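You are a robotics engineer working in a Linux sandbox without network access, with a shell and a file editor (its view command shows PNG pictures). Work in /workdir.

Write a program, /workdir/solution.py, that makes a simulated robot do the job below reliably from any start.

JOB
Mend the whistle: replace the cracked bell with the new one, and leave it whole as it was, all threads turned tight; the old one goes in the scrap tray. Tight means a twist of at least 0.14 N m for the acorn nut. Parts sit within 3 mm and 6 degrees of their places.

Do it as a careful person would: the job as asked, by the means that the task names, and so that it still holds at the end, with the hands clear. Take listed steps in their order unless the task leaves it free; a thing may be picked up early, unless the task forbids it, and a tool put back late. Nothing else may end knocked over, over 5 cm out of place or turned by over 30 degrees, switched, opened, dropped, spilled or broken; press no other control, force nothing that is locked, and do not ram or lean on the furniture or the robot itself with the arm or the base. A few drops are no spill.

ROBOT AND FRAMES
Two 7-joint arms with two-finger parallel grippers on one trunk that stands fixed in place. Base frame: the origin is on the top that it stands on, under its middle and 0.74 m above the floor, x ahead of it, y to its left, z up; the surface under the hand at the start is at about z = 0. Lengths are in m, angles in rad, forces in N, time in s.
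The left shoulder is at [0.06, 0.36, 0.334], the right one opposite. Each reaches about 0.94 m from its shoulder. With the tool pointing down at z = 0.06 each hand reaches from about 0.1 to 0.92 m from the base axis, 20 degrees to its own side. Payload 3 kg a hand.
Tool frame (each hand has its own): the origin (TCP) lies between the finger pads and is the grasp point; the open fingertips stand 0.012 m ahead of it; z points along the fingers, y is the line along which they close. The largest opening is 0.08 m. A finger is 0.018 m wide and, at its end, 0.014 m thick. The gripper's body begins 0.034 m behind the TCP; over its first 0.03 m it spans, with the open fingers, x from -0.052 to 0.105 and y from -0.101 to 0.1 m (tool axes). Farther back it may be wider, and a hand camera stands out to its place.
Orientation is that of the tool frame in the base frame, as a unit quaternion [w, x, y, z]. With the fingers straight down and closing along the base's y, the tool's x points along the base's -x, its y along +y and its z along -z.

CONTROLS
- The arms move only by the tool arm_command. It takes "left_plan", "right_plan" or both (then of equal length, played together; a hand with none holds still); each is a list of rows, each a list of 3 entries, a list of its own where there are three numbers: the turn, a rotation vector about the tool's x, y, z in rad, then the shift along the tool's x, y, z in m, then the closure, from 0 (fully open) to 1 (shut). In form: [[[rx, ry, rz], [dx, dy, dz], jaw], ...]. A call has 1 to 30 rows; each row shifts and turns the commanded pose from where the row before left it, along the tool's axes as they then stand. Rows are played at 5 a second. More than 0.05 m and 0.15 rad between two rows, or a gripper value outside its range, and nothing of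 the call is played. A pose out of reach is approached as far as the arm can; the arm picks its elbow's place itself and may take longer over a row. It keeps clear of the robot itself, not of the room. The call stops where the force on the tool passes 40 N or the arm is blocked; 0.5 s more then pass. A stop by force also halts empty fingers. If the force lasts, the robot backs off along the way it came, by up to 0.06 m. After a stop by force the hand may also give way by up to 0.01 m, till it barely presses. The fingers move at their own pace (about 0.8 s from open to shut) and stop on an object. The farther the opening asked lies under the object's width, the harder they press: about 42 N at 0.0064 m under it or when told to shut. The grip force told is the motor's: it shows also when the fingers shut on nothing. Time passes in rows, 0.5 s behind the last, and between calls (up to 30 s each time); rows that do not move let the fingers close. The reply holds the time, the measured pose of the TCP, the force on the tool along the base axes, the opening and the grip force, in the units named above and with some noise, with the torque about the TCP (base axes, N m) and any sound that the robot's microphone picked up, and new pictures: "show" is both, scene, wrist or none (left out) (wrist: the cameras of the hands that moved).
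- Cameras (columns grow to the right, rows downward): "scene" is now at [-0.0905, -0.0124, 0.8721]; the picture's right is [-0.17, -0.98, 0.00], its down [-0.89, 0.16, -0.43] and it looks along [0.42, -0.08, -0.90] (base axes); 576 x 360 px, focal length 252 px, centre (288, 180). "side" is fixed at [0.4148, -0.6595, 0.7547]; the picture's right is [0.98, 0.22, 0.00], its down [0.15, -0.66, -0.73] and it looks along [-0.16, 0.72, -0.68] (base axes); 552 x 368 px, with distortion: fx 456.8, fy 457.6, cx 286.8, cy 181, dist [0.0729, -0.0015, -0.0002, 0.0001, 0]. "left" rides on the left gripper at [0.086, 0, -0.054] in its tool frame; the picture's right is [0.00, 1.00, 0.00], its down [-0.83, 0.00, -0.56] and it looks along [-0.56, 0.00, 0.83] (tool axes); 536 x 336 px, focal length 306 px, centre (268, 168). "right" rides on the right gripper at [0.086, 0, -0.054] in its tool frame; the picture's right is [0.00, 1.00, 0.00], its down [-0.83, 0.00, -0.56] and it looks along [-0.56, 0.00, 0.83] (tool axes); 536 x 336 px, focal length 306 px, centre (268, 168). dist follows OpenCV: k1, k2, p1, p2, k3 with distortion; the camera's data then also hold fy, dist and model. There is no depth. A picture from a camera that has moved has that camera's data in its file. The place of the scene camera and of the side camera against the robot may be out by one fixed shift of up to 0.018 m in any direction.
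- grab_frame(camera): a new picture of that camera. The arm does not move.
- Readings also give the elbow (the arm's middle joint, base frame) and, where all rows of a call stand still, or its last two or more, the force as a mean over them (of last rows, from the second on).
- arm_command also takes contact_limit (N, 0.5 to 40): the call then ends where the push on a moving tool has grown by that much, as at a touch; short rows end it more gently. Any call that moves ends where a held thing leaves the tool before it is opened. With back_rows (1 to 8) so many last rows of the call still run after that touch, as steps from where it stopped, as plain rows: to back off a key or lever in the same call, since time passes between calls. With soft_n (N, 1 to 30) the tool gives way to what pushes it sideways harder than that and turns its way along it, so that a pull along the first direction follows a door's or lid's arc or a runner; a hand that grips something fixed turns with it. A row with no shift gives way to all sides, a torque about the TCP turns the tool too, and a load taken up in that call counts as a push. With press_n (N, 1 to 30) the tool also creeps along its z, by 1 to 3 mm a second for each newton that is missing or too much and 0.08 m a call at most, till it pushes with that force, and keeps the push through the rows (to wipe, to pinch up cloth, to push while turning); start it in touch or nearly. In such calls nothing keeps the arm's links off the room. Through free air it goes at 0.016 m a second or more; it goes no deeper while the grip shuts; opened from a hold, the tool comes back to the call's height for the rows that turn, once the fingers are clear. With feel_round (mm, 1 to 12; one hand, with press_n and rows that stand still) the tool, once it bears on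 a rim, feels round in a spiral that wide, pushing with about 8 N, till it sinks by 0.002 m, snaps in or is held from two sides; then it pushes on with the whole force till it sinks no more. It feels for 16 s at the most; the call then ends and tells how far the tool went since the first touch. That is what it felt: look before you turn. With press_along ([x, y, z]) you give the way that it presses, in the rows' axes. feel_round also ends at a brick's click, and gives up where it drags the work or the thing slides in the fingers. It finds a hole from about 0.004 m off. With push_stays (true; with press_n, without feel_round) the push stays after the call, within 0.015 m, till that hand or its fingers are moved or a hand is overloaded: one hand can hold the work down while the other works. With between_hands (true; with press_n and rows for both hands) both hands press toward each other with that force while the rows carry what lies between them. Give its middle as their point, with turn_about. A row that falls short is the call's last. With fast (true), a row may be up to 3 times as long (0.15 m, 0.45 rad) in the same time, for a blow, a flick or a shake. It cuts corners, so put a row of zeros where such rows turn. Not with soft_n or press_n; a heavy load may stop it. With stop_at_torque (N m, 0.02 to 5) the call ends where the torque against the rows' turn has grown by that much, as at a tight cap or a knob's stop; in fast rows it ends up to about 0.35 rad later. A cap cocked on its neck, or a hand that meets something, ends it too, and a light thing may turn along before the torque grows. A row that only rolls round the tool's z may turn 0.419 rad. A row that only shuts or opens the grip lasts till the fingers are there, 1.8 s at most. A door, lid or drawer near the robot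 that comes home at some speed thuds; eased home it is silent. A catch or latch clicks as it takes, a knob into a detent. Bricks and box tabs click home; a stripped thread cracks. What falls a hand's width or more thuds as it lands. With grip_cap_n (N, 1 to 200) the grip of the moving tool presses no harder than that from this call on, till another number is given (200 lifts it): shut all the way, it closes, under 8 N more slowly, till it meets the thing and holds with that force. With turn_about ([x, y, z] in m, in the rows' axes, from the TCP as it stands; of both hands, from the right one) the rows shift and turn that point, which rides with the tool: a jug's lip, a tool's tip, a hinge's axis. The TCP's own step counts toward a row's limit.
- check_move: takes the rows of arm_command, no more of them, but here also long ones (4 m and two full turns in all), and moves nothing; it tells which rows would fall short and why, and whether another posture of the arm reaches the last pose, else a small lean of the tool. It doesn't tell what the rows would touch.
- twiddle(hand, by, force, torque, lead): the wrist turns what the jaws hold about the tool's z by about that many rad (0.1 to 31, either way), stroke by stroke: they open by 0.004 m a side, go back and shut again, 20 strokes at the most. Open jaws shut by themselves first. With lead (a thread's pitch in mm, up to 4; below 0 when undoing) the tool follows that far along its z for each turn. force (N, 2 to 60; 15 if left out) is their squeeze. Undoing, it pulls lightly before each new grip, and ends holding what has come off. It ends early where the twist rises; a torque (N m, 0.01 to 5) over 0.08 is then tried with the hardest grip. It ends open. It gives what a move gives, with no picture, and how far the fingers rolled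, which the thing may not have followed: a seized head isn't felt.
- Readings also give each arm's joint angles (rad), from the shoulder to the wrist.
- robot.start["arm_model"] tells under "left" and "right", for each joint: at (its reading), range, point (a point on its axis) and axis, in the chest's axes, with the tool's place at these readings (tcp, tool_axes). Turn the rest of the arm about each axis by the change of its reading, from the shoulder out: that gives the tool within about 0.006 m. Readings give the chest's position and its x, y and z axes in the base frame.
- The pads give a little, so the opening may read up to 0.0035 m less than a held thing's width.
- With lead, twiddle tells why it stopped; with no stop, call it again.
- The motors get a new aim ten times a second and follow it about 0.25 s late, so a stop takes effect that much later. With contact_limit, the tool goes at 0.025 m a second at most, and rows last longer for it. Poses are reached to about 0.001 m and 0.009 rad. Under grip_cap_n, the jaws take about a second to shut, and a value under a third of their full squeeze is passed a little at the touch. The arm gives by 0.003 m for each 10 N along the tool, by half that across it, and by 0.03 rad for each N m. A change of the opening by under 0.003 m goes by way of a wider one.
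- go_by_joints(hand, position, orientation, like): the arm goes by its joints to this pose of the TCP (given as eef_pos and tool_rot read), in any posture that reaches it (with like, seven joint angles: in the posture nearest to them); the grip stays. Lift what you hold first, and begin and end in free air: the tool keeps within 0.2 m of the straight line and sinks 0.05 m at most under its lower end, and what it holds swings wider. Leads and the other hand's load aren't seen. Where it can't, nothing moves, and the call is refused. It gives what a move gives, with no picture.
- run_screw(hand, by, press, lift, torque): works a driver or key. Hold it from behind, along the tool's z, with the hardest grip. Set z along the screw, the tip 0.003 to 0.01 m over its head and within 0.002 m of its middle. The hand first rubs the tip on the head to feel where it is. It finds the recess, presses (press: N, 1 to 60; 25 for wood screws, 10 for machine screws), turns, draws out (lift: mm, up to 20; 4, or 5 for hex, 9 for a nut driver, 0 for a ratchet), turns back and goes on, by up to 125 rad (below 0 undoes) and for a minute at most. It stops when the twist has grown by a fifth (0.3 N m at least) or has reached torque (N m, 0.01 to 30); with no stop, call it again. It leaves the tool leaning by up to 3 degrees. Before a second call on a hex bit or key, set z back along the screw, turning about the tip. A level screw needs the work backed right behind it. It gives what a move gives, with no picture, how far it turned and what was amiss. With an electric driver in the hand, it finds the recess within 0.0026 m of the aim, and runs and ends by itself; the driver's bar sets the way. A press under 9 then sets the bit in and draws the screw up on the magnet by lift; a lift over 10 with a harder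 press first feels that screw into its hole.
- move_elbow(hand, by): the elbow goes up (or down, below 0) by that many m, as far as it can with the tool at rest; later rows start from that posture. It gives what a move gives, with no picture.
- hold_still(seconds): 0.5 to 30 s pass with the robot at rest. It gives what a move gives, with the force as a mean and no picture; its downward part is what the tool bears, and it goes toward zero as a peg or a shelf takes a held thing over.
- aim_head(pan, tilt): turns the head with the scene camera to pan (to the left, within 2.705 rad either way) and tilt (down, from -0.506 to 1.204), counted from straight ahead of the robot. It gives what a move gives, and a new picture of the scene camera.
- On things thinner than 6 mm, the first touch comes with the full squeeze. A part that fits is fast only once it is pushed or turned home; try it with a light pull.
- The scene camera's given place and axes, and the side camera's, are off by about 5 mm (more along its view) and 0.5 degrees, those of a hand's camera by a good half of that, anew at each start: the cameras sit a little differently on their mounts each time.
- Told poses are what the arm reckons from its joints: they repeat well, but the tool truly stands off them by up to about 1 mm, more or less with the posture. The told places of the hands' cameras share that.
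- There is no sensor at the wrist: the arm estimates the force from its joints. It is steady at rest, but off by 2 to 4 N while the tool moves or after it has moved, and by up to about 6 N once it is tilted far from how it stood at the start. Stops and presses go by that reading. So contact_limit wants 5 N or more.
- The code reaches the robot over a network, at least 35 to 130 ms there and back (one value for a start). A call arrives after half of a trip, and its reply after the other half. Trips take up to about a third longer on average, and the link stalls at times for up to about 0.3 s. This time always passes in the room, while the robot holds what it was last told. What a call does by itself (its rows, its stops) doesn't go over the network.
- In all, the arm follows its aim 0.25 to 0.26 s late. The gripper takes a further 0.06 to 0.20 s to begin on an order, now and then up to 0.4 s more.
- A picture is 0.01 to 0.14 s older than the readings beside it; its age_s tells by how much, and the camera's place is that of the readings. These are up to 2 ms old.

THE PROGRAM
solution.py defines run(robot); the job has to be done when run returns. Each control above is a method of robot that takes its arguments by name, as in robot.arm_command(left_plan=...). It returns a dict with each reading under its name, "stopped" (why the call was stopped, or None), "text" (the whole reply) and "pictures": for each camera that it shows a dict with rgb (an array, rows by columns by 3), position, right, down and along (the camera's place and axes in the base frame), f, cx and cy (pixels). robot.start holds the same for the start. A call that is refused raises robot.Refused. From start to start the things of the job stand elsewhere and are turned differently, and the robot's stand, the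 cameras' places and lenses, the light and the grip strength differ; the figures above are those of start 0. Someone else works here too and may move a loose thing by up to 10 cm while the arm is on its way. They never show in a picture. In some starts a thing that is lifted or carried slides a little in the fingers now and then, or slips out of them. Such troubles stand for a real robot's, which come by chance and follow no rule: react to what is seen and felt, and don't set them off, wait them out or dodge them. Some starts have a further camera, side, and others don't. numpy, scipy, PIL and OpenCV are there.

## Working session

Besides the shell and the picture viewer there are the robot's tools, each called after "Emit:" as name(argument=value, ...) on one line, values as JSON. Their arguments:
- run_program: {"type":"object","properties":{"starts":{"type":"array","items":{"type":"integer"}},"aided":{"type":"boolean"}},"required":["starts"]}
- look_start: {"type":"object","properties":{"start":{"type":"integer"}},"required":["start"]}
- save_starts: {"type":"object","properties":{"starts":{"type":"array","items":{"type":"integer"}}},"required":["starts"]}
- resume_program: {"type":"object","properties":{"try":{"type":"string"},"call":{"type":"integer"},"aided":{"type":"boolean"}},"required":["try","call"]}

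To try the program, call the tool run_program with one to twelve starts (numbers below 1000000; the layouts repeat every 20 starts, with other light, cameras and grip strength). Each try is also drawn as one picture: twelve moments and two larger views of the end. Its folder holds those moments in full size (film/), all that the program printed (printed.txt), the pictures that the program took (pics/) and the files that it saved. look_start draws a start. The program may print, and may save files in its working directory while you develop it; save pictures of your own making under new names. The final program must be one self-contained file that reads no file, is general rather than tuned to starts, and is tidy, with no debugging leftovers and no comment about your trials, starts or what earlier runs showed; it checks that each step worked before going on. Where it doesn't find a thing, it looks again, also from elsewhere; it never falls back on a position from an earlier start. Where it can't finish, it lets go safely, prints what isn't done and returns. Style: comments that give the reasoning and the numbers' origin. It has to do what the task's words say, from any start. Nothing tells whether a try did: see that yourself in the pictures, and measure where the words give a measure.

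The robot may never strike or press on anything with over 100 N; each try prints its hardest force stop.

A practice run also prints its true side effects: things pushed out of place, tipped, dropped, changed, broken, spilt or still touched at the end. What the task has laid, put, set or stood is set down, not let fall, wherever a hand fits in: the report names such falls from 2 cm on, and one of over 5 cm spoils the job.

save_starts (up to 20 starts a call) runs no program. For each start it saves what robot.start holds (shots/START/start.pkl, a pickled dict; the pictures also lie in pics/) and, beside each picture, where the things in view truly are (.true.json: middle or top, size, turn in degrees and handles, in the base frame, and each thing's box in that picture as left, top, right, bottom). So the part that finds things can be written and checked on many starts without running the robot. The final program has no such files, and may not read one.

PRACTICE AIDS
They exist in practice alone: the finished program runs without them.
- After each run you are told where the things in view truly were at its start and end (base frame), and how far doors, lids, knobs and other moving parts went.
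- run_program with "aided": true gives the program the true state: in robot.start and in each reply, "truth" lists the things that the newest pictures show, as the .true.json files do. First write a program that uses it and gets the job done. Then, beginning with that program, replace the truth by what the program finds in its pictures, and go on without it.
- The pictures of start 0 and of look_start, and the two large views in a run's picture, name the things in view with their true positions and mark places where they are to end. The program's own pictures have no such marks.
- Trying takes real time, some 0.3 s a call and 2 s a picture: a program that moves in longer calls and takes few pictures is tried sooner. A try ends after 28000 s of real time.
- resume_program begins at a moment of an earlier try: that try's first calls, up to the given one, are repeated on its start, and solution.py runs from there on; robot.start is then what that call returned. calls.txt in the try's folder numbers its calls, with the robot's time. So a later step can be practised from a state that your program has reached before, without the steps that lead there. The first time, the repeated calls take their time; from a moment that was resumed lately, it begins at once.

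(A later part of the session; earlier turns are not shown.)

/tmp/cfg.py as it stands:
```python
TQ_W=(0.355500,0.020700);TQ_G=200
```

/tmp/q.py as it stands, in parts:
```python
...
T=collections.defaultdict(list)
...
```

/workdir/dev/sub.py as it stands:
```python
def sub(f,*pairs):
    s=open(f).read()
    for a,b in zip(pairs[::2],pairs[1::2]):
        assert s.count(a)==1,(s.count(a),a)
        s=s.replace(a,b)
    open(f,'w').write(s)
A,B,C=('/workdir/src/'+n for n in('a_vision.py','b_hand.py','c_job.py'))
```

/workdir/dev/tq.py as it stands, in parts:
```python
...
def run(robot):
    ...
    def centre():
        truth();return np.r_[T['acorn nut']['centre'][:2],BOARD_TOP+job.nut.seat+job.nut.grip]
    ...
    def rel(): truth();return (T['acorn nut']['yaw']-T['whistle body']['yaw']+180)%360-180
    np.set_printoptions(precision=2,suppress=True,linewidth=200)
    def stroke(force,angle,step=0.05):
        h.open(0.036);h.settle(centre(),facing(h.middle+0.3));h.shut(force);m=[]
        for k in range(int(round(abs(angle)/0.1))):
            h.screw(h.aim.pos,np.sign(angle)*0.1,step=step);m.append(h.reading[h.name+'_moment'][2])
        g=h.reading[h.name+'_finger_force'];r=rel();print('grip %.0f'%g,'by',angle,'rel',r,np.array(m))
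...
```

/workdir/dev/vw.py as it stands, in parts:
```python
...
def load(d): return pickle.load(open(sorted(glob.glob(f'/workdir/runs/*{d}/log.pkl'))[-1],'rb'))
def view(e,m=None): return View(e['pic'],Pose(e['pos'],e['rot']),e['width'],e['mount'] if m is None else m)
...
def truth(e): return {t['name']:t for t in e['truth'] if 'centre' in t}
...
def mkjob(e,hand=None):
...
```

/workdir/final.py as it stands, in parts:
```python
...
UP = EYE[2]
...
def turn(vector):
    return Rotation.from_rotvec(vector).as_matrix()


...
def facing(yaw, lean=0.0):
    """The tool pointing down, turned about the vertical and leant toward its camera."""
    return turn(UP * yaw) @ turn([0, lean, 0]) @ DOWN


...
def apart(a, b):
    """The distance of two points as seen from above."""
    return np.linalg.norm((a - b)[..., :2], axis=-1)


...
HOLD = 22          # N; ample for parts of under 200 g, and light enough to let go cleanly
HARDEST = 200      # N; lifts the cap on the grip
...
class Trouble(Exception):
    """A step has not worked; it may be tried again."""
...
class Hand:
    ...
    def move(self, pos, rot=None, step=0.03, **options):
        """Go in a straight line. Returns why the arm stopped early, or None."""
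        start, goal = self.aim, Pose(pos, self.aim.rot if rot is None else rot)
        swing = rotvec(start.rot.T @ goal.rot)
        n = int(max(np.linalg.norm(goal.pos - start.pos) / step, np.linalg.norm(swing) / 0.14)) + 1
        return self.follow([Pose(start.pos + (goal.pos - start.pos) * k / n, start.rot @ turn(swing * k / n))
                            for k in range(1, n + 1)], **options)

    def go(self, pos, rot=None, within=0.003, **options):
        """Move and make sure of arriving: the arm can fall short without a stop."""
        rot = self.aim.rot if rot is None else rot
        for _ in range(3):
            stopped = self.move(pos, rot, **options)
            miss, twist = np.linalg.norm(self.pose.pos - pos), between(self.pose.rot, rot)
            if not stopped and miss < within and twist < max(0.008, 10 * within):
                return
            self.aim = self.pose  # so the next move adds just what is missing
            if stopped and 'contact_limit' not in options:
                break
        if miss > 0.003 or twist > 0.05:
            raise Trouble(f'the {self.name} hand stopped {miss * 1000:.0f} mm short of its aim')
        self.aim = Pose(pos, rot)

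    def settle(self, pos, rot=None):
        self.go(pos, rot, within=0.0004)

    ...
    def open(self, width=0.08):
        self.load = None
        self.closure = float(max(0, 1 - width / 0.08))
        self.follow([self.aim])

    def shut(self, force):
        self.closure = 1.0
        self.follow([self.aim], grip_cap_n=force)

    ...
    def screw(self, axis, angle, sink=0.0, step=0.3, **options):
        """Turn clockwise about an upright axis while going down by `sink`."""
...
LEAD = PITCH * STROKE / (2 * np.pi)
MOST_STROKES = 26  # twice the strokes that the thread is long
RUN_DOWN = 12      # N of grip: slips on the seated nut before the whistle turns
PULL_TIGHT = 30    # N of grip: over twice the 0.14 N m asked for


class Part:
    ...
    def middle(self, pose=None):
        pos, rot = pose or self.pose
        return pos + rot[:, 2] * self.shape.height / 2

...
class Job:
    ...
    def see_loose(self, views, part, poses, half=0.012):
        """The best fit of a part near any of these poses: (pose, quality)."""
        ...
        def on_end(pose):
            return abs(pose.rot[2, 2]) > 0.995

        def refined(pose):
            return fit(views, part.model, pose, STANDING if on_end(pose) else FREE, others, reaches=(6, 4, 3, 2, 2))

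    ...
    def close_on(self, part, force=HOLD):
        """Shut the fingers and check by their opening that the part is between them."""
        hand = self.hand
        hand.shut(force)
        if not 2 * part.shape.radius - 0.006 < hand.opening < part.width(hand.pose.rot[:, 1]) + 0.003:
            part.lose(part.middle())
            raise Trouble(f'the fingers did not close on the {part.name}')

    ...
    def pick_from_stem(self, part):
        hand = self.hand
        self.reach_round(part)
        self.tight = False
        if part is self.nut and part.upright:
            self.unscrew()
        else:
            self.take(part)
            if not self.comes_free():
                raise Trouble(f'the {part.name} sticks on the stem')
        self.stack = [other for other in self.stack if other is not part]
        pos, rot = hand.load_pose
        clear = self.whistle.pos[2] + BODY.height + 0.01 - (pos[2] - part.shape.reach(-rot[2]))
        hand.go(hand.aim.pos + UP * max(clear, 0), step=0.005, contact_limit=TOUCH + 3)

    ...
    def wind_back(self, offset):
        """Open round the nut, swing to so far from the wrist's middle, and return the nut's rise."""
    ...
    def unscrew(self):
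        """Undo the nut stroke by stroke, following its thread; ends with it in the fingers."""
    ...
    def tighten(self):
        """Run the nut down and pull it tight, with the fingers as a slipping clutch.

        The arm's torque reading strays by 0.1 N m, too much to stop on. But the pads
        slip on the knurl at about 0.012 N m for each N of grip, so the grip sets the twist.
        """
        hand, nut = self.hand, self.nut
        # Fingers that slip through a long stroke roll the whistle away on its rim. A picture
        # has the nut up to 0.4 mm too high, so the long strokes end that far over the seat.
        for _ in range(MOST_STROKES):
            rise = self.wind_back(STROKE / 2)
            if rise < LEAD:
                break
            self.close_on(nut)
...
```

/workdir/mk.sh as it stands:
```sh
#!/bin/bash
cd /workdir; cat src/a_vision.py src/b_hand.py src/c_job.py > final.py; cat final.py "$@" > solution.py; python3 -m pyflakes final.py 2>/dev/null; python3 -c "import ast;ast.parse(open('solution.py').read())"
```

```bash
cd /workdir; python3 - <<'E'
import sys;sys.path.insert(0,'dev')
from sub import *
sub(C,"""RUN_DOWN = 12      # N of grip: slips on the seated nut before the whistle turns
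PULL_TIGHT = 30    # N of grip: over twice the 0.14 N m asked for
""","""RUN_DOWN = 12      # N of grip: slips on the seated nut before the whistle turns
PULL_TIGHT = 30    # N of grip: gives over 0.2 N m; with more, the loose whistle turns along
JUST_TIGHT = 15    # N of grip that slips when the nut resists with the 0.14 N m asked for
""","""        The arm's torque reading strays by 0.1 N m, too much to stop on. But the pads
        slip on the knurl at about 0.012 N m for each N of grip, so the grip sets the twist.
""","""        The arm's torque reading strays by 0.1 N m, too much to stop on. So the grip sets the twist:
        averaged over many readings, the nut then resists with about 0.009 N m for each N of it.
""","""        for _ in range(3):
            self.wind_back(0.3)
            self.close_on(nut, PULL_TIGHT)
            squeeze = hand.reading[hand.name + '_finger_force']
            if squeeze > HOLD:  # with grip to spare, press the whistle down so that it does not turn along
                hand.move(hand.aim.pos - UP * 0.0015)
            hand.screw(hand.aim.pos, 0.5, step=0.05)
        if squeeze * 0.012 < 0.14 or self.wind_back(0.0) > LEAD:
            raise Trouble('the acorn nut is not tight on its seat')
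""","""        # Each stroke works the nut on a little. Three do with the full grip; a weak gripper gets more.
        for strokes in range(1, 15):
            self.wind_back(0.3)
            self.close_on(nut, PULL_TIGHT)
            squeeze = hand.reading[hand.name + '_finger_force']
            if squeeze > HOLD:  # with grip to spare, press the whistle down so that it does not turn along
                hand.move(hand.aim.pos - UP * 0.0015)
            hand.screw(hand.aim.pos, 0.5, step=0.05)
            if strokes * (squeeze - JUST_TIGHT) > 3 * (PULL_TIGHT - JUST_TIGHT):
                break
        if squeeze < JUST_TIGHT or self.wind_back(0.0) > LEAD:
            raise Trouble('the acorn nut is not tight on its seat')
""")
E
./mk.sh dev/probe.py; awk 'length>120' final.py; cat dev/sum.py
```

```text
import sys,glob,re,numpy as np,collections
# summary of a batch: events, then the lowest qualities and largest errors by kind of fit
Q=collections.defaultdict(list)
for f in sorted(glob.glob(f'/workdir/runs/{sys.argv[1]}_*/dbg.txt')):
    L=open(f).read().split('\n');n=f.split('/')[-2];r=[l for l in L if ' rise ' in l]
    print(n,'grip',next((l.split()[-1] for l in L if ' hold ' in l),''),'left' if any('calibrate left' in l for l in L) else '','short',sum('short stroke' in l for l in L),'|',' ; '.join(' '.join(l.split()[2:7:2]) for l in r[-5:]),r[-1][r[-1].index('['):] if r else '')
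    for l in L:
        if '  ! ' in l and 'recover' not in l or ('stop' in l and "[] F" not in l and 'stopped ' not in l) : print('    ',l[:130])
        m=re.match(r'\d+ +fit #(\d+) (\w+) (.*) q (\S+) \[.*?\] err \[(.*)\]',l)
        if m:
            e=np.array(m[5].split(),float);Q[m[2],m[3]].append((float(m[4]),np.hypot(*e[:2]),e[2],n[4:]+'#'+m[1]))
if len(sys.argv)>2:
  for k,v in sorted(Q.items()):
    good=sorted(x for x in v if x[1]<3);bad=sorted((x for x in v if x[1]>=3),reverse=True)
    print(*k,len(good),'low',[(x[0],x[3]) for x in good[:2]],'maxerr',max([(round(float(x[1]),1),x[3]) for x in good],default=''),'| off',[(x[0],int(x[1]),x[3]) for x in bad[:2]])
```

Emit:
run_program(starts=[152,185,153,174,187,161,194,177,157,192], aided=true)

```text
start 152: the program ran to its end; ended at 911 s after 704 calls; force stops 0; side effects: none; picture: runs/074_start152/film.png
truly, at the start (base frame, m): new bell middle [0.341, 0.152, 0.036], turned 153.0 degrees; lock collar middle [0.26, 0.02, 0.147], turned -90.0 degrees; acorn nut middle [0.26, 0.02, 0.167], turned -90.0 degrees; cracked bell middle [0.26, 0.02, 0.116], turned -90.0 degrees; scrap tray top [0.25, -0.13, 0.013], turned 90.0 degrees; leaflet middle [0.511, -0.029, 0.133], turned -89.0 degrees; whistle body middle [0.26, 0.019, 0.085], turned -90.0 degrees
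truly, at the end (base frame, m): new bell middle [0.259, 0.019, 0.116], turned 125.0 degrees; lock collar middle [0.259, 0.02, 0.147], turned -108.0 degrees; acorn nut middle [0.259, 0.019, 0.167], turned 26.0 degrees; cracked bell middle [0.251, -0.129, 0.04], turned -67.0 degrees; scrap tray top [0.25, -0.13, 0.013], turned 90.0 degrees
The whistle is mended.

start 185: the program ran to its end; ended at 938 s after 710 calls; force stops 0; side effects: none; picture: runs/074_start185/film.png
truly, at the start (base frame, m): new bell middle [0.349, 0.24, 0.036], turned 144.0 degrees; lock collar middle [0.36, 0.02, 0.147], turned -90.0 degrees; acorn nut middle [0.36, 0.02, 0.167], turned -90.0 degrees; cracked bell middle [0.36, 0.02, 0.116], turned -90.0 degrees; scrap tray top [0.35, -0.13, 0.013], turned 90.0 degrees; leaflet middle [0.585, 0.053, 0.133], turned -95.0 degrees
truly, at the end (base frame, m): new bell middle [0.36, 0.02, 0.116], turned 118.0 degrees; lock collar middle [0.36, 0.02, 0.147], turned -96.0 degrees; acorn nut middle [0.36, 0.02, 0.167], turned 26.0 degrees; cracked bell middle [0.35, -0.132, 0.04], turned -68.0 degrees; scrap tray top [0.35, -0.13, 0.013], turned 90.0 degrees
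The whistle is mended.

start 153: the program ran to its end; ended at 970 s after 720 calls; force stops 0; side effects: none; picture: runs/074_start153/film.png
truly, at the start (base frame, m): new bell middle [0.268, 0.256, 0.036], turned 159.0 degrees; lock collar middle [0.21, 0.07, 0.147], turned -90.0 degrees; acorn nut middle [0.21, 0.07, 0.167], turned -90.0 degrees; cracked bell middle [0.21, 0.07, 0.116], turned -90.0 degrees; scrap tray top [0.2, -0.08, 0.013], turned 90.0 degrees; leaflet middle [0.43, 0.178, 0.133], turned -93.0 degrees; whistle body middle [0.21, 0.069, 0.085], turned -90.0 degrees; scrap tray middle [0.2, -0.08, 0.023], turned -90.0 degrees; whistle board middle [0.2, 0.07, 0.005], turned -90.0 degrees
truly, at the end (base frame, m): new bell middle [0.21, 0.069, 0.116], turned 129.0 degrees; lock collar middle [0.21, 0.069, 0.147], turned -97.0 degrees; acorn nut middle [0.21, 0.069, 0.167], turned -1.0 degrees; cracked bell middle [0.2, -0.08, 0.04], turned -66.0 degrees; scrap tray top [0.2, -0.08, 0.013], turned 90.0 degrees
Trouble: the lock collar slipped out of the fingers.
The whistle is mended.

start 174: the program ran to its end; ended at 857 s after 685 calls; force stops 0; side effects: none; picture: runs/074_start174/film.png
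truly, at the start (base frame, m): new bell middle [0.224, 0.23, 0.036], turned 146.0 degrees; lock collar middle [0.26, 0.07, 0.147], turned -90.0 degrees; acorn nut middle [0.26, 0.07, 0.167], turned -90.0 degrees; cracked bell middle [0.26, 0.07, 0.116], turned -90.0 degrees; scrap tray top [0.25, -0.08, 0.013], turned 90.0 degrees; leaflet middle [0.481, 0.079, 0.133], turned -93.0 degrees; whistle body middle [0.26, 0.069, 0.085], turned -90.0 degrees; scrap tray middle [0.25, -0.08, 0.023], turned -90.0 degrees
truly, at the end (base frame, m): new bell middle [0.26, 0.069, 0.116], turned 119.0 degrees; lock collar middle [0.26, 0.069, 0.147], turned -96.0 degrees; acorn nut middle [0.26, 0.069, 0.167], turned 19.0 degrees; cracked bell middle [0.249, -0.076, 0.04], turned -68.0 degrees; scrap tray top [0.25, -0.08, 0.013], turned 90.0 degrees
The whistle is mended.

start 187: the program ran to its end; ended at 1436 s after 927 calls; force stops 0; side effects: none; picture: runs/074_start187/film.png
truly, at the start (base frame, m): new bell middle [0.312, 0.233, 0.036], turned -141.0 degrees; lock collar middle [0.26, 0.07, 0.147], turned -90.0 degrees; acorn nut middle [0.26, 0.07, 0.167], turned -90.0 degrees; cracked bell middle [0.26, 0.07, 0.116], turned -90.0 degrees; scrap tray top [0.25, -0.08, 0.013], turned 90.0 degrees; leaflet middle [0.465, -0.009, 0.133], turned -90.0 degrees; scrap tray middle [0.25, -0.08, 0.023], turned -90.0 degrees
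truly, at the end (base frame, m): new bell middle [0.259, 0.072, 0.116], turned -137.0 degrees; lock collar middle [0.259, 0.072, 0.147], turned -53.0 degrees; acorn nut middle [0.259, 0.072, 0.167], turned -158.0 degrees; cracked bell middle [0.249, -0.079, 0.04], turned -66.0 degrees; scrap tray top [0.25, -0.08, 0.013], turned 90.0 degrees
Trouble: the acorn nut slipped out of the fingers.
Trouble: the acorn nut is not where it was.
Trouble: the acorn nut is not where it was.
Trouble: the acorn nut is not where it was.
Trouble: the acorn nut is not where it was.
Trouble: the lock collar slipped out of the fingers.
The whistle is mended.

start 161: the program ran to its end; ended at 1029 s after 769 calls; force stops 0; side effects: none; picture: runs/074_start161/film.png
truly, at the start (base frame, m): new bell middle [0.323, 0.314, 0.036], turned 28.0 degrees; lock collar middle [0.36, 0.12, 0.147], turned -90.0 degrees; acorn nut middle [0.36, 0.12, 0.167], turned -90.0 degrees; cracked bell middle [0.36, 0.12, 0.116], turned -90.0 degrees; scrap tray top [0.35, -0.03, 0.013], turned 90.0 degrees; leaflet middle [0.587, 0.097, 0.133], turned -94.0 degrees; scrap tray middle [0.35, -0.03, 0.023], turned -90.0 degrees; whistle body middle [0.36, 0.119, 0.085], turned -90.0 degrees
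truly, at the end (base frame, m): new bell middle [0.361, 0.121, 0.116], turned 2.0 degrees; lock collar middle [0.361, 0.121, 0.147], turned -115.0 degrees; acorn nut middle [0.361, 0.121, 0.167], turned -29.0 degrees; cracked bell middle [0.35, -0.029, 0.04], turned -67.0 degrees; scrap tray top [0.35, -0.03, 0.013], turned 90.0 degrees
Trouble: the lock collar slipped out of the fingers.
The whistle is mended.

start 194: the program ran to its end; ended at 899 s after 689 calls; force stops 0; side effects: none; picture: runs/074_start194/film.png
truly, at the start (base frame, m): new bell middle [0.224, 0.23, 0.036], turned 146.0 degrees; lock collar middle [0.26, 0.07, 0.147], turned -90.0 degrees; acorn nut middle [0.26, 0.07, 0.167], turned -90.0 degrees; cracked bell middle [0.26, 0.07, 0.116], turned -90.0 degrees; scrap tray top [0.25, -0.08, 0.013], turned 90.0 degrees; leaflet middle [0.481, 0.079, 0.133], turned -93.0 degrees
truly, at the end (base frame, m): new bell middle [0.26, 0.07, 0.116], turned 120.0 degrees; lock collar middle [0.259, 0.07, 0.147], turned -70.0 degrees; acorn nut middle [0.26, 0.07, 0.167], turned 18.0 degrees; cracked bell middle [0.251, -0.078, 0.04], turned -68.0 degrees; scrap tray top [0.25, -0.08, 0.013], turned 90.0 degrees
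Trouble: the lock collar is not where it was.
The whistle is mended.

start 177: the program ran to its end; ended at 1024 s after 754 calls; force stops 0; side effects: none; picture: runs/074_start177/film.png
truly, at the start (base frame, m): new bell middle [0.233, 0.224, 0.036], turned 81.0 degrees; lock collar middle [0.21, 0.07, 0.147], turned -90.0 degrees; acorn nut middle [0.21, 0.07, 0.167], turned -90.0 degrees; cracked bell middle [0.21, 0.07, 0.116], turned -90.0 degrees; scrap tray top [0.2, -0.08, 0.013], turned 90.0 degrees; leaflet middle [0.465, 0.143, 0.133], turned -92.0 degrees; whistle body middle [0.21, 0.069, 0.085], turned -90.0 degrees; scrap tray middle [0.2, -0.08, 0.023], turned -90.0 degrees; whistle board middle [0.2, 0.07, 0.005], turned -90.0 degrees
truly, at the end (base frame, m): new bell middle [0.21, 0.07, 0.116], turned 51.0 degrees; lock collar middle [0.21, 0.07, 0.147], turned -104.0 degrees; acorn nut middle [0.209, 0.07, 0.167], turned -159.0 degrees; cracked bell middle [0.2, -0.079, 0.04], turned -113.0 degrees; scrap tray top [0.2, -0.08, 0.013], turned 90.0 degrees; leaflet middle [0.465, 0.143, 0.133], turned -92.0 degrees
Trouble: the acorn nut slipped out of the fingers.
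Trouble: the acorn nut is not on its thread.
The whistle is mended.

start 157: the program ran to its end; ended at 1023 s after 753 calls; force stops 0; side effects: none; picture: runs/074_start157/film.png
truly, at the start (base frame, m): new bell middle [0.233, 0.224, 0.036], turned 81.0 degrees; lock collar middle [0.21, 0.07, 0.147], turned -90.0 degrees; acorn nut middle [0.21, 0.07, 0.167], turned -90.0 degrees; cracked bell middle [0.21, 0.07, 0.116], turned -90.0 degrees; scrap tray top [0.2, -0.08, 0.013], turned 90.0 degrees; leaflet middle [0.465, 0.143, 0.133], turned -92.0 degrees; whistle body middle [0.21, 0.069, 0.085], turned -90.0 degrees
truly, at the end (base frame, m): new bell middle [0.209, 0.07, 0.116], turned 53.0 degrees; lock collar middle [0.209, 0.07, 0.147], turned -86.0 degrees; acorn nut middle [0.209, 0.07, 0.167], turned 110.0 degrees; cracked bell middle [0.201, -0.081, 0.04], turned -67.0 degrees; scrap tray top [0.2, -0.08, 0.013], turned 90.0 degrees; leaflet middle [0.465, 0.143, 0.133], turned -92.0 degrees
Trouble: the acorn nut slipped out of the fingers.
The whistle is mended.

start 192: the program ran to its end; ended at 885 s after 648 calls; force stops 0; side effects: none; picture: runs/074_start192/film.png
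truly, at the start (base frame, m): new bell middle [0.341, 0.152, 0.036], turned 153.0 degrees; lock collar middle [0.26, 0.02, 0.147], turned -90.0 degrees; acorn nut middle [0.26, 0.02, 0.167], turned -90.0 degrees; cracked bell middle [0.26, 0.02, 0.116], turned -90.0 degrees; scrap tray top [0.25, -0.13, 0.013], turned 90.0 degrees; leaflet middle [0.511, -0.028, 0.133], turned -89.0 degrees; scrap tray middle [0.25, -0.13, 0.023], turned -90.0 degrees; whistle body middle [0.26, 0.019, 0.085], turned -90.0 degrees; whistle board middle [0.25, 0.02, 0.005], turned -90.0 degrees
truly, at the end (base frame, m): new bell middle [0.259, 0.02, 0.116], turned 126.0 degrees; lock collar middle [0.258, 0.02, 0.147], turned -104.0 degrees; acorn nut middle [0.258, 0.019, 0.167], turned 32.0 degrees; cracked bell middle [0.249, -0.128, 0.04], turned -68.0 degrees; scrap tray top [0.25, -0.13, 0.013], turned 90.0 degrees
The whistle is mended.
```

```bash
cd /workdir; for d in runs/074_*; do echo -n "${d#runs/074_} $(grep -m1 ' hold ' $d/dbg.txt | awk '{print $NF}'): "; grep " rise " $d/dbg.txt | tail -15 | awk '{printf "%d ",$5; b=$7} END{print "body",b}'; done; grep -v sightings runs/074_start187/dbg.txt | awk '$1>300 && $1<900' | grep -E "!|fit|plan pick" | cut -c1-150 | head -60
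```

```text
start152 20.4: 130 129 128 126 126 126 125 124 123 121 121 120 120 119 119 body -3.0
start153 20.8: -112 -158 156 125 122 120 119 96 95 95 94 95 95 95 94 body -5.0
start157 44.1: 69 69 23 -22 -67 -113 -147 -147 -148 -149 -157 -157 -158 -158 -159 body -1.0
start161 20.8: 116 75 74 72 72 72 70 66 66 66 65 65 64 64 63 body -2.0
start174 21.0: -118 -164 151 124 119 119 118 115 114 114 113 113 112 112 112 body -3.0
start177 24.9: -136 -136 178 132 86 40 -6 -31 -34 -36 -61 -62 -64 -65 -65 body -4.0
start185 20.1: 159 131 128 127 127 126 124 123 122 121 121 120 119 120 119 body -3.0
start187 21.4: 26 -20 -48 -51 -53 -55 -55 -58 -59 -60 -60 -60 -61 -61 -62 body -6.0
start192 44.6: 167 -6 -6 -52 -98 -144 169 142 137 137 135 128 128 126 125 body -3.0
start194 22.8: -8 -55 -101 -147 167 123 120 119 119 114 114 112 112 111 110 body -2.0
333    fit #39 inspect acorn nut q 0.92 [137.2 141.9   9.9] err [ 0.2 -0.1 -0.1] tilt 104/104
333   plan pick_loose cost 11.3 [137.2 141.9  15.1] yaw 0 lean 17  0
352    fit #40 measured_grip acorn nut q 0.92 [137.1 141.4   9.8] err [ 0.1 -0.6 -0.2] tilt 104/104
356    fit #41 measured_grip acorn nut q 0.89 [137.2 141.5   9.3] err [ 0.2 -0.5 -0.7] tilt 105/104
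382    fit #42 has_followed acorn nut q 0.28 [173.8  21.   19.2] err [ 6.8 -0.   1.2] tilt 89/104
410    fit #43 see_whistle whistle body q 0.85 [256.9  67.8  84.2] err [-3.1 -1.2 -0.8] tilt 0/0
426    fit #46 calibrate whistle body q 0.80 [260.2  68.9  84.2] err [ 0.2 -0.1 -0.8] tilt 0/0
448    fit #48 inspect acorn nut q 0.88 [167.7  20.5  18.7] err [ 0.7 -0.5  0.7] tilt 104/104
448   plan pick_loose cost 6.2 [167.3  22.2  25. ] yaw -95 lean 40  0
469    fit #49 measured_grip acorn nut q 0.91 [167.7  20.7  18.3] err [ 0.7 -0.3  0.3] tilt 105/104
473    fit #50 measured_grip acorn nut q 0.87 [167.6  20.7  18.7] err [ 0.6 -0.3  0.7] tilt 104/104
498    fit #51 has_followed acorn nut q 0.39 [311.4 231.4  78.7] err [-0.6 -0.6  0.7] tilt 3/0
553    fit #53 inspect acorn nut q 0.65 [311.9 232.1  78. ] err [-0.1  0.1  0. ] tilt 0/0
553   plan pick_loose cost 0.5 [311.9 232.1  76.2] yaw 23 lean 0  0
568    fit #54 measured_grip acorn nut q 0.63 [312.3 232.   78. ] err [ 0.3 -0.   0. ] tilt 0/0
572    fit #55 measured_grip acorn nut q 0.39 [324.  237.1  78. ] err [12.   5.1  0. ] tilt 0/0
572   ! pick_loose the acorn nut is not where it was
572   ! put_away the acorn nut is not where it was
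616    fit #58 inspect acorn nut q 0.58 [312.1 232.2  78. ] err [0.1 0.2 0. ] tilt 0/0
616   plan pick_loose cost 0.7 [312.1 232.2  76.2] yaw 57 lean 0  0
631    fit #59 measured_grip acorn nut q 0.65 [311.8 232.5  78. ] err [-0.2  0.5  0. ] tilt 0/0
635    fit #60 measured_grip acorn nut q 0.40 [319.2 243.   78. ] err [ 7.2 11.   0. ] tilt 0/0
635   ! pick_loose the acorn nut is not where it was
635   ! put_away the acorn nut is not where it was
701    fit #63 inspect acorn nut q 0.69 [312.  231.9  78. ] err [ 0.  -0.1  0. ] tilt 0/0
701   plan pick_loose cost 0.8 [312.  231.9  76.2] yaw -23 lean 0  0
714    fit #64 measured_grip acorn nut q 0.75 [312.3 231.9  78. ] err [ 0.3 -0.1  0. ] tilt 0/0
719    fit #65 measured_grip acorn nut q 0.46 [323.9 226.7  78. ] err [11.9 -5.3  0. ] tilt 0/0
719   ! pick_loose the acorn nut is not where it was
719   ! put_away the acorn nut is not where it was
727   plan pick_loose cost 0.4 [323.9 226.7  76.2] yaw -57 lean 0  0
739    fit #66 measured_grip acorn nut q 0.82 [312.1 231.5  78. ] err [ 0.1 -0.5  0. ] tilt 0/0
739   ! pick_loose the acorn nut is not where it was
739   ! put_away the acorn nut is not where it was
769   plan pick_loose cost 0.7 [312.1 231.5  76.2] yaw -11 lean 0  0
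783    fit #67 measured_grip acorn nut q 0.66 [312.4 232.1  78. ] err [0.4 0.1 0. ] tilt 0/0
787    fit #68 measured_grip acorn nut q 0.76 [312.4 232.2  78. ] err [0.4 0.2 0. ] tilt 0/0
791    fit #69 see_resting_load acorn nut q 0.56 [312.4 232.   78. ] err [ 0.4 -0.  -0. ] tilt 0/0
809    fit #70 see_load acorn nut q 0.64 [295.  159.9  54.2] err [0.  0.9 0.2] tilt 0/1
809    fit #70 see_load acorn nut q 0.63 [295.1 159.8  54.3] err [0.1 0.8 0.3] tilt 1/1
809    fit #70 see_load acorn nut q 0.61 [295.3 159.4  54.4] err [0.3 0.4 0.4] tilt 3/1
814    fit #71 has_followed acorn nut q 0.72 [295.6 159.9  23.8] err [-0.4  0.9 -0.2] tilt 1/0
819    fit #72 set_down acorn nut q 0.90 [295.9 159.7  24. ] err [-0.1  0.7  0. ] tilt 0/0
828    fit #73 see_whistle whistle body q 0.75 [259.9  69.2  84.2] err [-0.1  0.2  0.2] tilt 0/0
828    fit #73 see_on_stem lock collar q 0.83 [259.9  70.2 148.4] err [-0.1  0.2  1.4] tilt 0/0
835    fit #74 see_resting_load lock collar q 0.43 [260.   70.2 148.4] err [-0.   0.2  0.4] tilt 0/0
854    fit #75 see_load lock collar q 0.32 [174.5  84.8  43.6] err [-0.5 -0.2  1.6] tilt 0/0
854    fit #75 see_load lock collar q 0.67 [174.4  84.9  42.9] err [-0.6 -0.1  0.9] tilt 2/0
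854    fit #75 see_load lock collar q 0.66 [174.4  84.9  42.9] err [-0.6 -0.1  0.9] tilt 2/0
858    fit #76 has_followed lock collar q 0.72 [175.6  84.9  13.3] err [ 0.6  0.9 -0.7] tilt 1/0
863    fit #77 set_down lock collar q 0.76 [175.2  85.   13.5] err [ 0.2  1.  -0.5] tilt 0/0
869    fit #78 see_whistle whistle body q 0.72 [260.   69.   84.2] err [ 0.  -0.  -0.8] tilt 0/0
869    fit #78 see_on_stem bell q 0.77 [260.   70.1 116.3] err [0.  0.1 0.3] tilt 0/0
878    fit #79 see_resting_load bell q 0.61 [259.9  70.5 116.3] err [-0.1  0.5  0.3] tilt 0/0
890    fit #80 see_frame scrap tray q 0.99 [249.4 -79.9  37. ] err [-0.6  0.1 14. ] tilt 0/0
898    fit #81 see_load bell q 0.67 [249.4 -80.   71.1] err [0.4 0.  0.1] tilt 0/0
898    fit #81 see_load bell q 0.74 [249.5 -79.9  70.9] err [ 0.5  0.1 -0.1] tilt 0/0
898    fit #81 see_load bell q 0.74 [249.5 -79.9  70.9] err [ 0.5  0.1 -0.1] tilt 0/0
```

```bash
cd /workdir; grep -B14 -A8 -m1 "not on its thread" runs/074_start177/dbg.txt | cut -c1-160
```

```text
342 find acorn nut right
342 check_stem acorn nut right
346    fit #37 see_whistle whistle body q 0.70 [210.8  68.4  84.2] err [ 0.8  0.4 -0.8] tilt 0/0
346    fit #37 see_on_stem acorn nut q 0.21 [210.8  69.5 175.3] err [-4.2 -0.5  1.3] tilt 0/6
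346    fit #37 see_on_stem acorn nut q 0.80 [216.   70.6 173.7] err [ 1.   0.6 -0.3] tilt 5/6
346 put_away acorn nut right
346 pick_from_stem acorn nut right
346 check_stem acorn nut right
351    fit #38 see_whistle whistle body q 0.74 [210.8  68.4  84.2] err [ 0.8  0.4 -0.8] tilt 0/0
351    fit #38 see_on_stem acorn nut q 0.22 [210.8  69.5 175.4] err [-4.2 -0.5  1.4] tilt 0/6
351    fit #38 see_on_stem acorn nut q 0.80 [216.1  70.5 173.7] err [ 1.1  0.5 -0.3] tilt 6/6
358 unscrew right
358 wind_back right
363    fit #39 see_whistle whistle body q 0.75 [210.6  68.2  84.2] err [ 0.6  0.2 -0.8] tilt 0/0
363   ! wind_back the acorn nut is not on its thread
363   ! unscrew the acorn nut is not on its thread
363   ! pick_from_stem the acorn nut is not on its thread
363   ! put_away the acorn nut is not on its thread
363 recover right
370 find acorn nut right
378    posture right [ 0.1  0.1 -1.3  1.8  0.1  1.3 -0.2] [ 0.8 -0.1 -1.9  1.8 -0.1  1.3 -0.1] None
378    posture left [ 0.8 -0.1 -1.8  1.9 -0.1  1.3 -0.1] [-1.1  0.   0.   1.9  0.   1.2 -0.1] None
388 calibrate left
```

```bash
cd /workdir; cat dev/vw.py; sed -n '/def see_loose/,/def sightings/p' src/c_job.py; python3 dev/vw.py 074_start187 1 54 55 60 65
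```

```text
import sys;sys.path[:0]=['/workdir/dev','/workdir']
import glob,pickle,cv2,numpy as np
from final import *
np.set_printoptions(precision=2,suppress=True,linewidth=200)
def load(d): return pickle.load(open(sorted(glob.glob(f'/workdir/runs/*{d}/log.pkl'))[-1],'rb'))
def view(e,m=None): return View(e['pic'],Pose(e['pos'],e['rot']),e['width'],e['mount'] if m is None else m)
def draw(e,things=(),box=None,sc=3):
    v=view(e);x0,y0,x1,y1=box or (0,0,536,336)
    im=cv2.resize(e['pic']['rgb'][y0:y1,x0:x1,::-1].copy(),None,fx=sc,fy=sc,interpolation=cv2.INTER_CUBIC if sc>1 else cv2.INTER_AREA)
    for k,(m,p) in enumerate(things):
        for q in v.project(v.outline(m,p,[t for j,t in enumerate(things) if j!=k])[0]): cv2.circle(im,tuple(np.round(((q-[x0,y0]+0.5)*sc-0.5)*16).astype(int)),12,(255,0,255) if k==0 else (255,255,0),-1,cv2.LINE_AA,4)
    return im
def sheet(ims,cols=4,out='/tmp/a.png'):
    h=max(i.shape[0] for i in ims);w=max(i.shape[1] for i in ims);ims=[np.pad(i,((0,h-i.shape[0]+2),(0,w-i.shape[1]+2),(0,0))) for i in ims]
    while len(ims)%cols: ims.append(ims[0]*0)
    cv2.imwrite(out,np.vstack([np.hstack(ims[i:i+cols]) for i in range(0,len(ims),cols)]))
def truth(e): return {t['name']:t for t in e['truth'] if 'centre' in t}
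if __name__=='__main__':
    L=load(sys.argv[1]);sc=float(sys.argv[2]);ims=[]
    for k in sys.argv[3:]:
        im=draw(L[int(k)],sc=sc);cv2.putText(im,'#%s %s'%(k,L[int(k)]['tag']),(3,12),0,.45,(0,255,255),1);ims.append(im)
    sheet(ims,min(len(ims),max(1,int(1700/536/sc))))
def mkjob(e,hand=None):
    import final
    class R:
        start={h+k:v for h in('left','right') for k,v in(('_tool_rot',[0,0,1,0]),('_eef_pos',[.5,0,.3]),('_grip_width',.021))}
    j=Job(R());s=e['state'];j.hand=j.hands[(hand or e['hand'])=='left']
    for k in('whistle','board','tray','leaflet'): setattr(j,k,s[k] and Pose(*s[k]))
    j.lever=s['lever'];N={p.name:p for p in j.parts};j.stack=[N[n] for n in s['stack']]
    for n,p in s['parts'].items(): N[n].pose=p and Pose(*p)
    return j
    def see_loose(self, views, part, poses, half=0.012):
        """The best fit of a part near any of these poses: (pose, quality)."""
        view, others, floor, middle = views[-1], self.scenery(part), self.floor(part), part.middle(poses[0])
        shifts = level_shifts(half, 1.5 * np.linalg.norm(view.eye - middle) / view.focal[0])  # 1.5 px
        shifts = floor.under(middle + shifts) - floor.under(middle)
        scans = sorted((best_scan(view, part.model, [pose], shifts, others) for pose in poses), key=first, reverse=True)

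        def on_end(pose):
            return abs(pose.rot[2, 2]) > 0.995

        def refined(pose):
            return fit(views, part.model, pose, STANDING if on_end(pose) else FREE, others, reaches=(6, 4, 3, 2, 2))

        # A free fit gains a little by its freedom alone.
        pose, quality = max((refined(pose) for k, (_, pose) in enumerate(scans) if k < 8 or on_end(pose)),
                            key=lambda found: found[1] + 0.05 * on_end(found[0]))
        if part.shape is BELL and len(poses) > 1 and sum(view.crown_evidence(pose, others) for view in views) < 0:
            pose, quality = refined(Pose(pose.pos + pose.rot[:, 2] * BELL.height, pose.rot @ DOWN))
        # The bells have one outline, and the nut's knurl has the collar's.
        mistaken = any(np.linalg.norm(part.middle(pose) - other.middle()) < 0.015
                       for other in self.parts if other is not part and other.pose)
        return pose, 0.0 if mistaken else quality

    def sightings(self, view, part):
```

View /tmp/a.png

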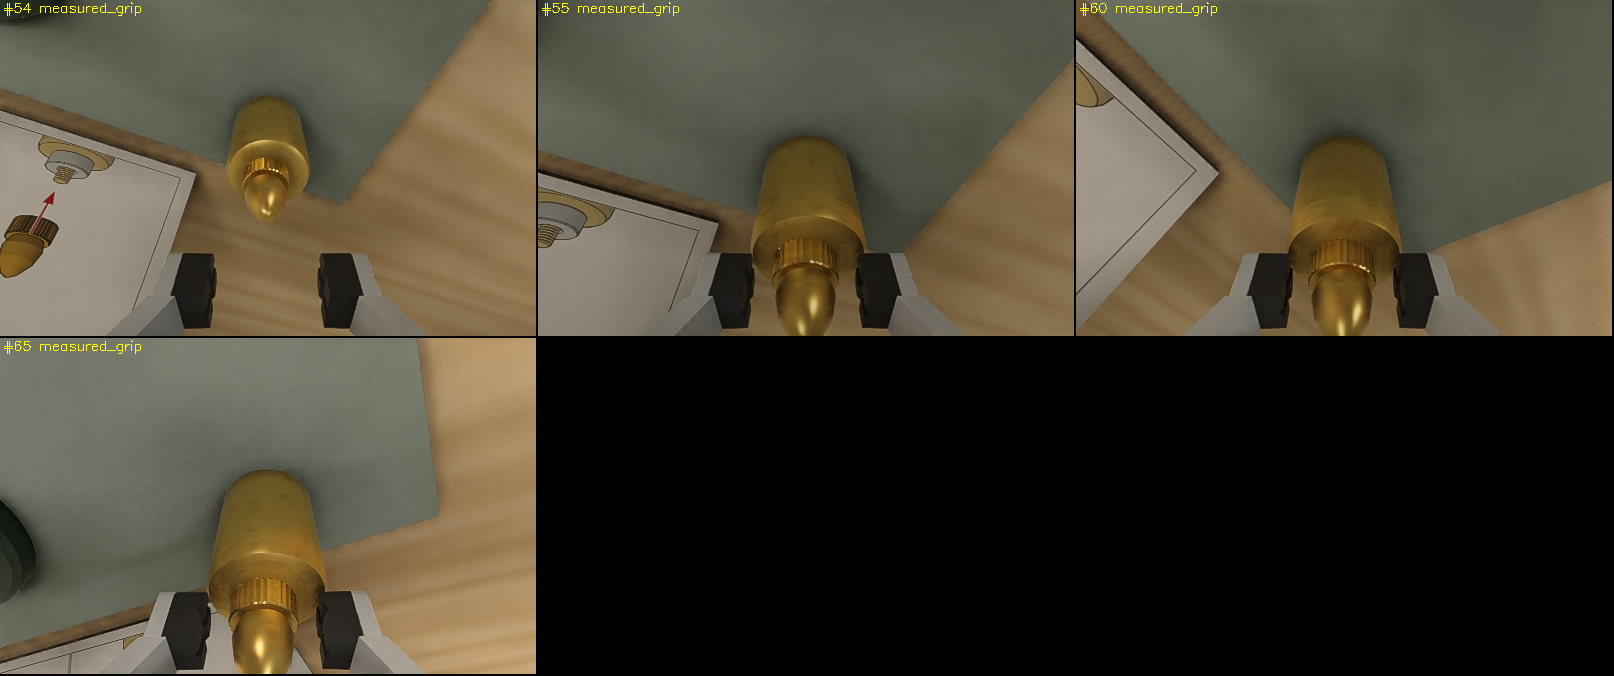

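```bash
cd /workdir; python3 - <<'E'
import sys;sys.path.insert(0,'dev')
from sub import *
sub(C,"""        # A free fit gains a little by its freedom alone.
        pose, quality = max((refined(pose) for k, (_, pose) in enumerate(scans) if k < 8 or on_end(pose)),
                            key=lambda found: found[1] + 0.05 * on_end(found[0]))
""","""        # Brass on brass can mislead the scan, so a part's last place is tried as it is, too.
        starts = [pose for k, (_, pose) in enumerate(scans) if k < 8 or on_end(pose)] + poses * (len(poses) == 1)
        # A free fit gains a little by its freedom alone.
        pose, quality = max(map(refined, starts), key=lambda found: found[1] + 0.05 * on_end(found[0]))
""","""        if part is self.nut and part.upright:
            self.unscrew()
""","""        if part is self.nut and part.upright and apart(part.pose.pos, self.whistle.pos) < 0.002:
            self.unscrew()
""")
E
./mk.sh; cat > /tmp/t.py <<'E'
import sys;sys.path.insert(0,'/workdir/dev')
from vw import *
L=load('074_start187')
for k in (54,55,59,60,64,65,67,68):
    e=L[k];j=mkjob(e);p,q=j.see_loose([view(e)],j.nut,[j.nut.pose]);print(k,'%.2f'%q,(j.nut.middle(p)-truth(e)['acorn nut']['centre'])*1e3)
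# all single-pose fits of recent batches: compare
import os
bad=0;n=0
for d in sorted(glob.glob('/workdir/runs/074_*')+glob.glob('/workdir/runs/061_*')+glob.glob('/workdir/runs/058_*')):
    L=pickle.load(open(d+'/log.pkl','rb'))
    for k,e in enumerate(L):
        if e['tag']=='measured_grip' and 'state' in e:
            j=mkjob(e);part={p.name:p for p in j.parts}[e['state']['part']]
            if not part.upright or part.name not in truth(e): continue
            p,q=j.see_loose([view(e)],part,[part.pose]);err=np.linalg.norm((part.middle(p)-truth(e)[part.name]['centre'])[:2])*1e3;n+=1
            if err>1.5 or q<0.5: print(d[-12:],k,part.name,'q %.2f err %.1f prior off %.1f'%(q,err,1e3*apart(part.middle(),np.array(truth(e)[part.name]['centre']))))
print(n)
E
python3 /tmp/t.py
```

```text
54 0.63 [ 0.31 -0.02  0.  ]
55 0.68 [0.43 0.45 0.  ]
59 0.65 [-0.17  0.51  0.  ]
60 0.64 [0.14 0.45 0.  ]
64 0.75 [ 0.33 -0.07  0.  ]
65 0.73 [ 0.32 -0.07  0.  ]
67 0.66 [0.36 0.1  0.  ]
68 0.76 [0.36 0.24 0.  ]
058_start160 63 acorn nut q 0.10 err 85.8 prior off 74.9
058_start166 72 acorn nut q 0.77 err 1.6 prior off 1.5
058_start171 69 lock collar q 0.75 err 1.6 prior off 1.2
058_start173 67 lock collar q 0.03 err 89.8 prior off 93.5
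058_start176 52 new bell q 0.11 err 65.5 prior off 64.1
061_start202 57 lock collar q 0.06 err 100.9 prior off 98.9
074_start161 69 acorn nut q 0.88 err 1.8 prior off 1.0
074_start161 70 acorn nut q 0.88 err 1.9 prior off 1.8
074_start177 66 lock collar q 0.87 err 1.6 prior off 1.4
074_start194 57 lock collar q 0.06 err 81.4 prior off 83.6
221
```

```bash
cd /workdir; python3 - <<'E'
import glob,re
out=[];n=0
for f in sorted(glob.glob('runs/0[4-7]*/dbg.txt')):
    L=open(f).read().split('\n')
    i=[k for k,l in enumerate(L) if re.match(r'\d+ tighten',l)]
    if not i: continue
    R=[(float(l.split()[4]),float(l.split()[6])) for l in L[i[-1]:] if ' rise ' in l]
    if len(R)<6: continue
    d=[((a[0]-b[0]+180)%360-180,b[1]-a[1]) for a,b in zip(R,R[1:])]
    # first stall
    k=next((k for k,x in enumerate(d) if 0<=x[0]<4 and k>5),None)
    if k is None: continue
    n+=1;adv=sum(x[0] for x in d[k+1:]);out.append((adv,f[5:-8],[(int(a),int(b)) for a,b in d[k:]]))
out.sort()
print(n,[int(o[0]) for o in out])
for o in out[:6]+out[-8:]: print(o)
E
grep -il "crack[s.]\|strip" runs/*/dbg.txt runs/*/printed.txt | head
```

```text
80 [1, 1, 3, 3, 4, 4, 4, 4, 4, 5, 5, 6, 6, 6, 6, 6, 7, 7, 8, 8, 8, 8, 8, 8, 9, 9, 10, 10, 10, 11, 13, 14, 14, 16, 61, 70, 75, 86, 89, 92, 94, 96, 97, 97, 97, 98, 106, 108, 108, 114, 117, 120, 122, 127, 133, 133, 135, 145, 146, 158, 164, 174, 222, 222, 224, 224, 225, 226, 227, 228, 228, 229, 230, 231, 242, 242, 245, 249, 266, 289]
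(1.0, '041_start7', [(1, 0), (1, 0)])
(1.0, '043_start109', [(0, -1), (1, 0)])
(3.0, '049_start152', [(1, -22), (1, -2), (1, 0), (1, 0), (0, 0)])
(3.0, '049_start153', [(2, -1), (1, 0), (1, 0), (1, 0)])
(4.0, '042_start9', [(0, -1), (3, 0), (0, -1), (1, 0)])
(4.0, '043_start102', [(3, 0), (2, -1), (1, 0), (0, -1), (1, 0)])
(230.0, '053_start160', [(0, 0), (45, 0), (46, 0), (45, 0), (46, 0), (31, -1), (4, -2), (0, -1), (0, -3), (7, -3), (2, -1), (4, 0)])
(231.0, '058_start175', [(0, 0), (46, 0), (46, 0), (45, 0), (46, 0), (35, 0), (1, 0), (1, 0), (0, 0), (9, 0), (1, 0), (1, 0)])
(242.0, '060_start189', [(0, 0), (46, 0), (45, 0), (45, 0), (45, 0), (32, 0), (3, 0), (1, 0), (1, 0), (8, 0), (15, 0), (1, 0)])
(242.0, '074_start194', [(0, 0), (47, 0), (46, 0), (46, 0), (46, 0), (44, 0), (3, 0), (1, 0), (0, 0), (5, 0), (0, 0), (2, 0), (0, 0), (1, 0), (1, 0)])
(245.0, '074_start153', [(0, 0), (45, 0), (46, 0), (46, 0), (46, 0), (31, 0), (3, 0), (2, 0), (1, 0), (23, 0), (1, 0), (0, 0), (1, -2), (-1, -1), (0, 0), (0, -2), (1, 0)])
(249.0, '058_start174', [(0, 0), (45, 0), (45, 0), (45, 0), (45, 0), (45, 0), (17, 0), (0, 0), (0, 0), (6, 0), (1, 0), (0, -1)])
(266.0, '053_start168', [(0, 0), (45, 0), (45, 0), (44, -1), (46, 0), (46, 0), (26, 0), (4, 0), (1, 0), (8, 0), (1, 0), (0, 0)])
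(289.0, '074_start177', [(0, 0), (46, 0), (46, 0), (46, 0), (46, 0), (46, 0), (25, 0), (3, 0), (2, -1), (25, -1), (1, 0), (2, 0), (1, 0), (0, 0)])
```

```bash
cd /workdir; python3 - <<'E'
import numpy as np
t=np.array([float(l.split()[1]) for l in open('runs/073_start185/calls.txt') if l[0].isdigit()])
d=np.diff(t);print(' '.join('%.1f'%x for x in d if x>2.15))
E
```

```text
3.3 2.8 3.3 2.4 2.9 2.8 2.8 2.9 2.9 2.8 2.4 2.4 2.4 2.4 2.5 2.5 2.5 2.4 2.4 2.5 2.4 2.4 2.4 2.4 2.4 2.4 2.4 2.4 2.5 2.5 2.5 2.4 2.4 2.4 2.4 2.4 2.4 2.4 2.4 2.4 2.4 2.4 2.4 2.8 2.9 2.8 2.8 2.8 2.8 2.4 2.4 5.8 5.8 5.9 5.8 5.9 5.8 2.5 2.5 2.4 2.5 2.4 2.4 2.5 2.5 2.4 2.5 2.5 2.4 2.4 2.5 2.4 2.9 2.9 2.9 2.8 2.8 2.8
```

```bash
cd /workdir; python3 - <<'E'
s=open('dev/tq.py').read()
a=s.index("    def stroke(force")
s=s[:a]+'''    def stroke(v,angle,step=0.1):
        dx,dy,dz,lean,roll=v
        h.open(0.036);h.aim=h.pose;p=centre();y=h.middle+0.3;R=facing(y,lean)@turn([roll,0,0])
        h.settle(p+facing(y)@[dx/1e3,dy/1e3,0]+UP*(dz/1e3+abs(lean)*0.009+abs(roll)*0.02),R);h.shut(HARDEST)
        h.screw(p,angle,step=step);return rel()
    best=[(0,0,0,0,0),0]
    for v in TQ_V:
        n=0
        while rel()<2 and n<25: stroke(best[0],-0.35);n+=1
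        r0=rel();out=[stroke(v,0.5) for k in range(3)]
        if out[-1]<best[1]: best=[v,out[-1]]
        print(v,'undo',n,'from',r0,out,'body',T['whistle body']['yaw']+90,'open %.1f'%(h.opening*1e3),flush=True)
    h.open(0.036)
'''
open('dev/tq6.py','w').write(s)
E
echo "TQ_W=(0.3555,0.0207);TQ_V=[(3,0,0,0,0),(6,0,0,0,0),(-3,0,0,0,0),(-6,0,0,0,0),(8,0,0,0,0),(0,0,3,0,0),(0,0,5.5,0,0),(0,0,0,.2,0),(0,0,0,-.2,0),(0,0,0,0,.08),(0,0,0,0,.2),(4,0,4,0,0),(0,0,-0.8,0,0)]" > /tmp/cfg.py; ./mk.sh /tmp/cfg.py dev/tq6.py
```

```text
(no output)
```

Emit:
run_program(starts=[185], aided=true)

```text
start 185: the program ran to its end; ended at 506 s after 454 calls; force stops 0; side effects: none; picture: runs/075_start185/film.png
truly, at the start (base frame, m): new bell middle [0.349, 0.24, 0.036], turned 144.0 degrees; lock collar middle [0.36, 0.02, 0.147], turned -90.0 degrees; acorn nut middle [0.36, 0.02, 0.167], turned -90.0 degrees; cracked bell middle [0.36, 0.02, 0.116], turned -90.0 degrees; scrap tray top [0.35, -0.13, 0.013], turned 90.0 degrees; leaflet middle [0.585, 0.053, 0.133], turned -95.0 degrees
truly, at the end (base frame, m): new bell middle [0.35, 0.24, 0.036], turned 144.0 degrees; lock collar middle [0.367, 0.017, 0.147], turned -120.0 degrees; acorn nut middle [0.367, 0.017, 0.167], turned -117.0 degrees; cracked bell middle [0.367, 0.017, 0.116], turned -116.0 degrees; scrap tray top [0.35, -0.13, 0.013], turned 90.0 degrees; whistle body middle [0.367, 0.016, 0.085], turned -113.0 degrees; whistle board middle [0.35, 0.02, 0.005], turned -90.0 degrees; scrap tray middle [0.35, -0.13, 0.023], turned -90.0 degrees; leaflet middle [0.585, 0.053, 0.133], turned -95.0 degrees
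(3, 0, 0, 0, 0) undo 1 from 20.0 [3.0, -2.0, -3.0] body 0.0 open 21.2
(6, 0, 0, 0, 0) undo 1 from 3.0 [-4.0, -4.0, -5.0] body -5.0 open 21.4
(-3, 0, 0, 0, 0) undo 1 from 7.0 [-3.0, -3.0, -4.0] body -5.0 open 21.4
(-6, 0, 0, 0, 0) undo 1 from 8.0 [-5.0, -5.0, -6.0] body -12.0 open 21.2
(8, 0, 0, 0, 0) undo 2 from 13.0 [-4.0, -5.0, -5.0] body -11.0 open 21.0
(0, 0, 3, 0, 0) undo 2 from 13.0 [-2.0, -3.0, -2.0] body -12.0 open 21.0
(0, 0, 5.5, 0, 0) undo 1 from 14.0 [-1.0, -2.0, -2.0] body -12.0 open 21.0
(0, 0, 0, 0.2, 0) undo 1 from 15.0 [-3.0, -3.0, -4.0] body -12.0 open 21.2
(0, 0, 0, -0.2, 0) undo 1 from 12.0 [-3.0, -3.0, -4.0] body -12.0 open 21.2
(0, 0, 0, 0, 0.08) undo 1 from 15.0 [0.0, 0.0, -1.0] body -12.0 open 21.4
(0, 0, 0, 0, 0.2) undo 1 from 16.0 [1.0, 0.0, 0.0] body -21.0 open 21.4
(4, 0, 4, 0, 0) undo 1 from 20.0 [1.0, 0.0, -1.0] body -23.0 open 21.0
(0, 0, -0.8, 0, 0) undo 1 from 2.0 [-3.0, -3.0, -4.0] body -23.0 open 21.0
```

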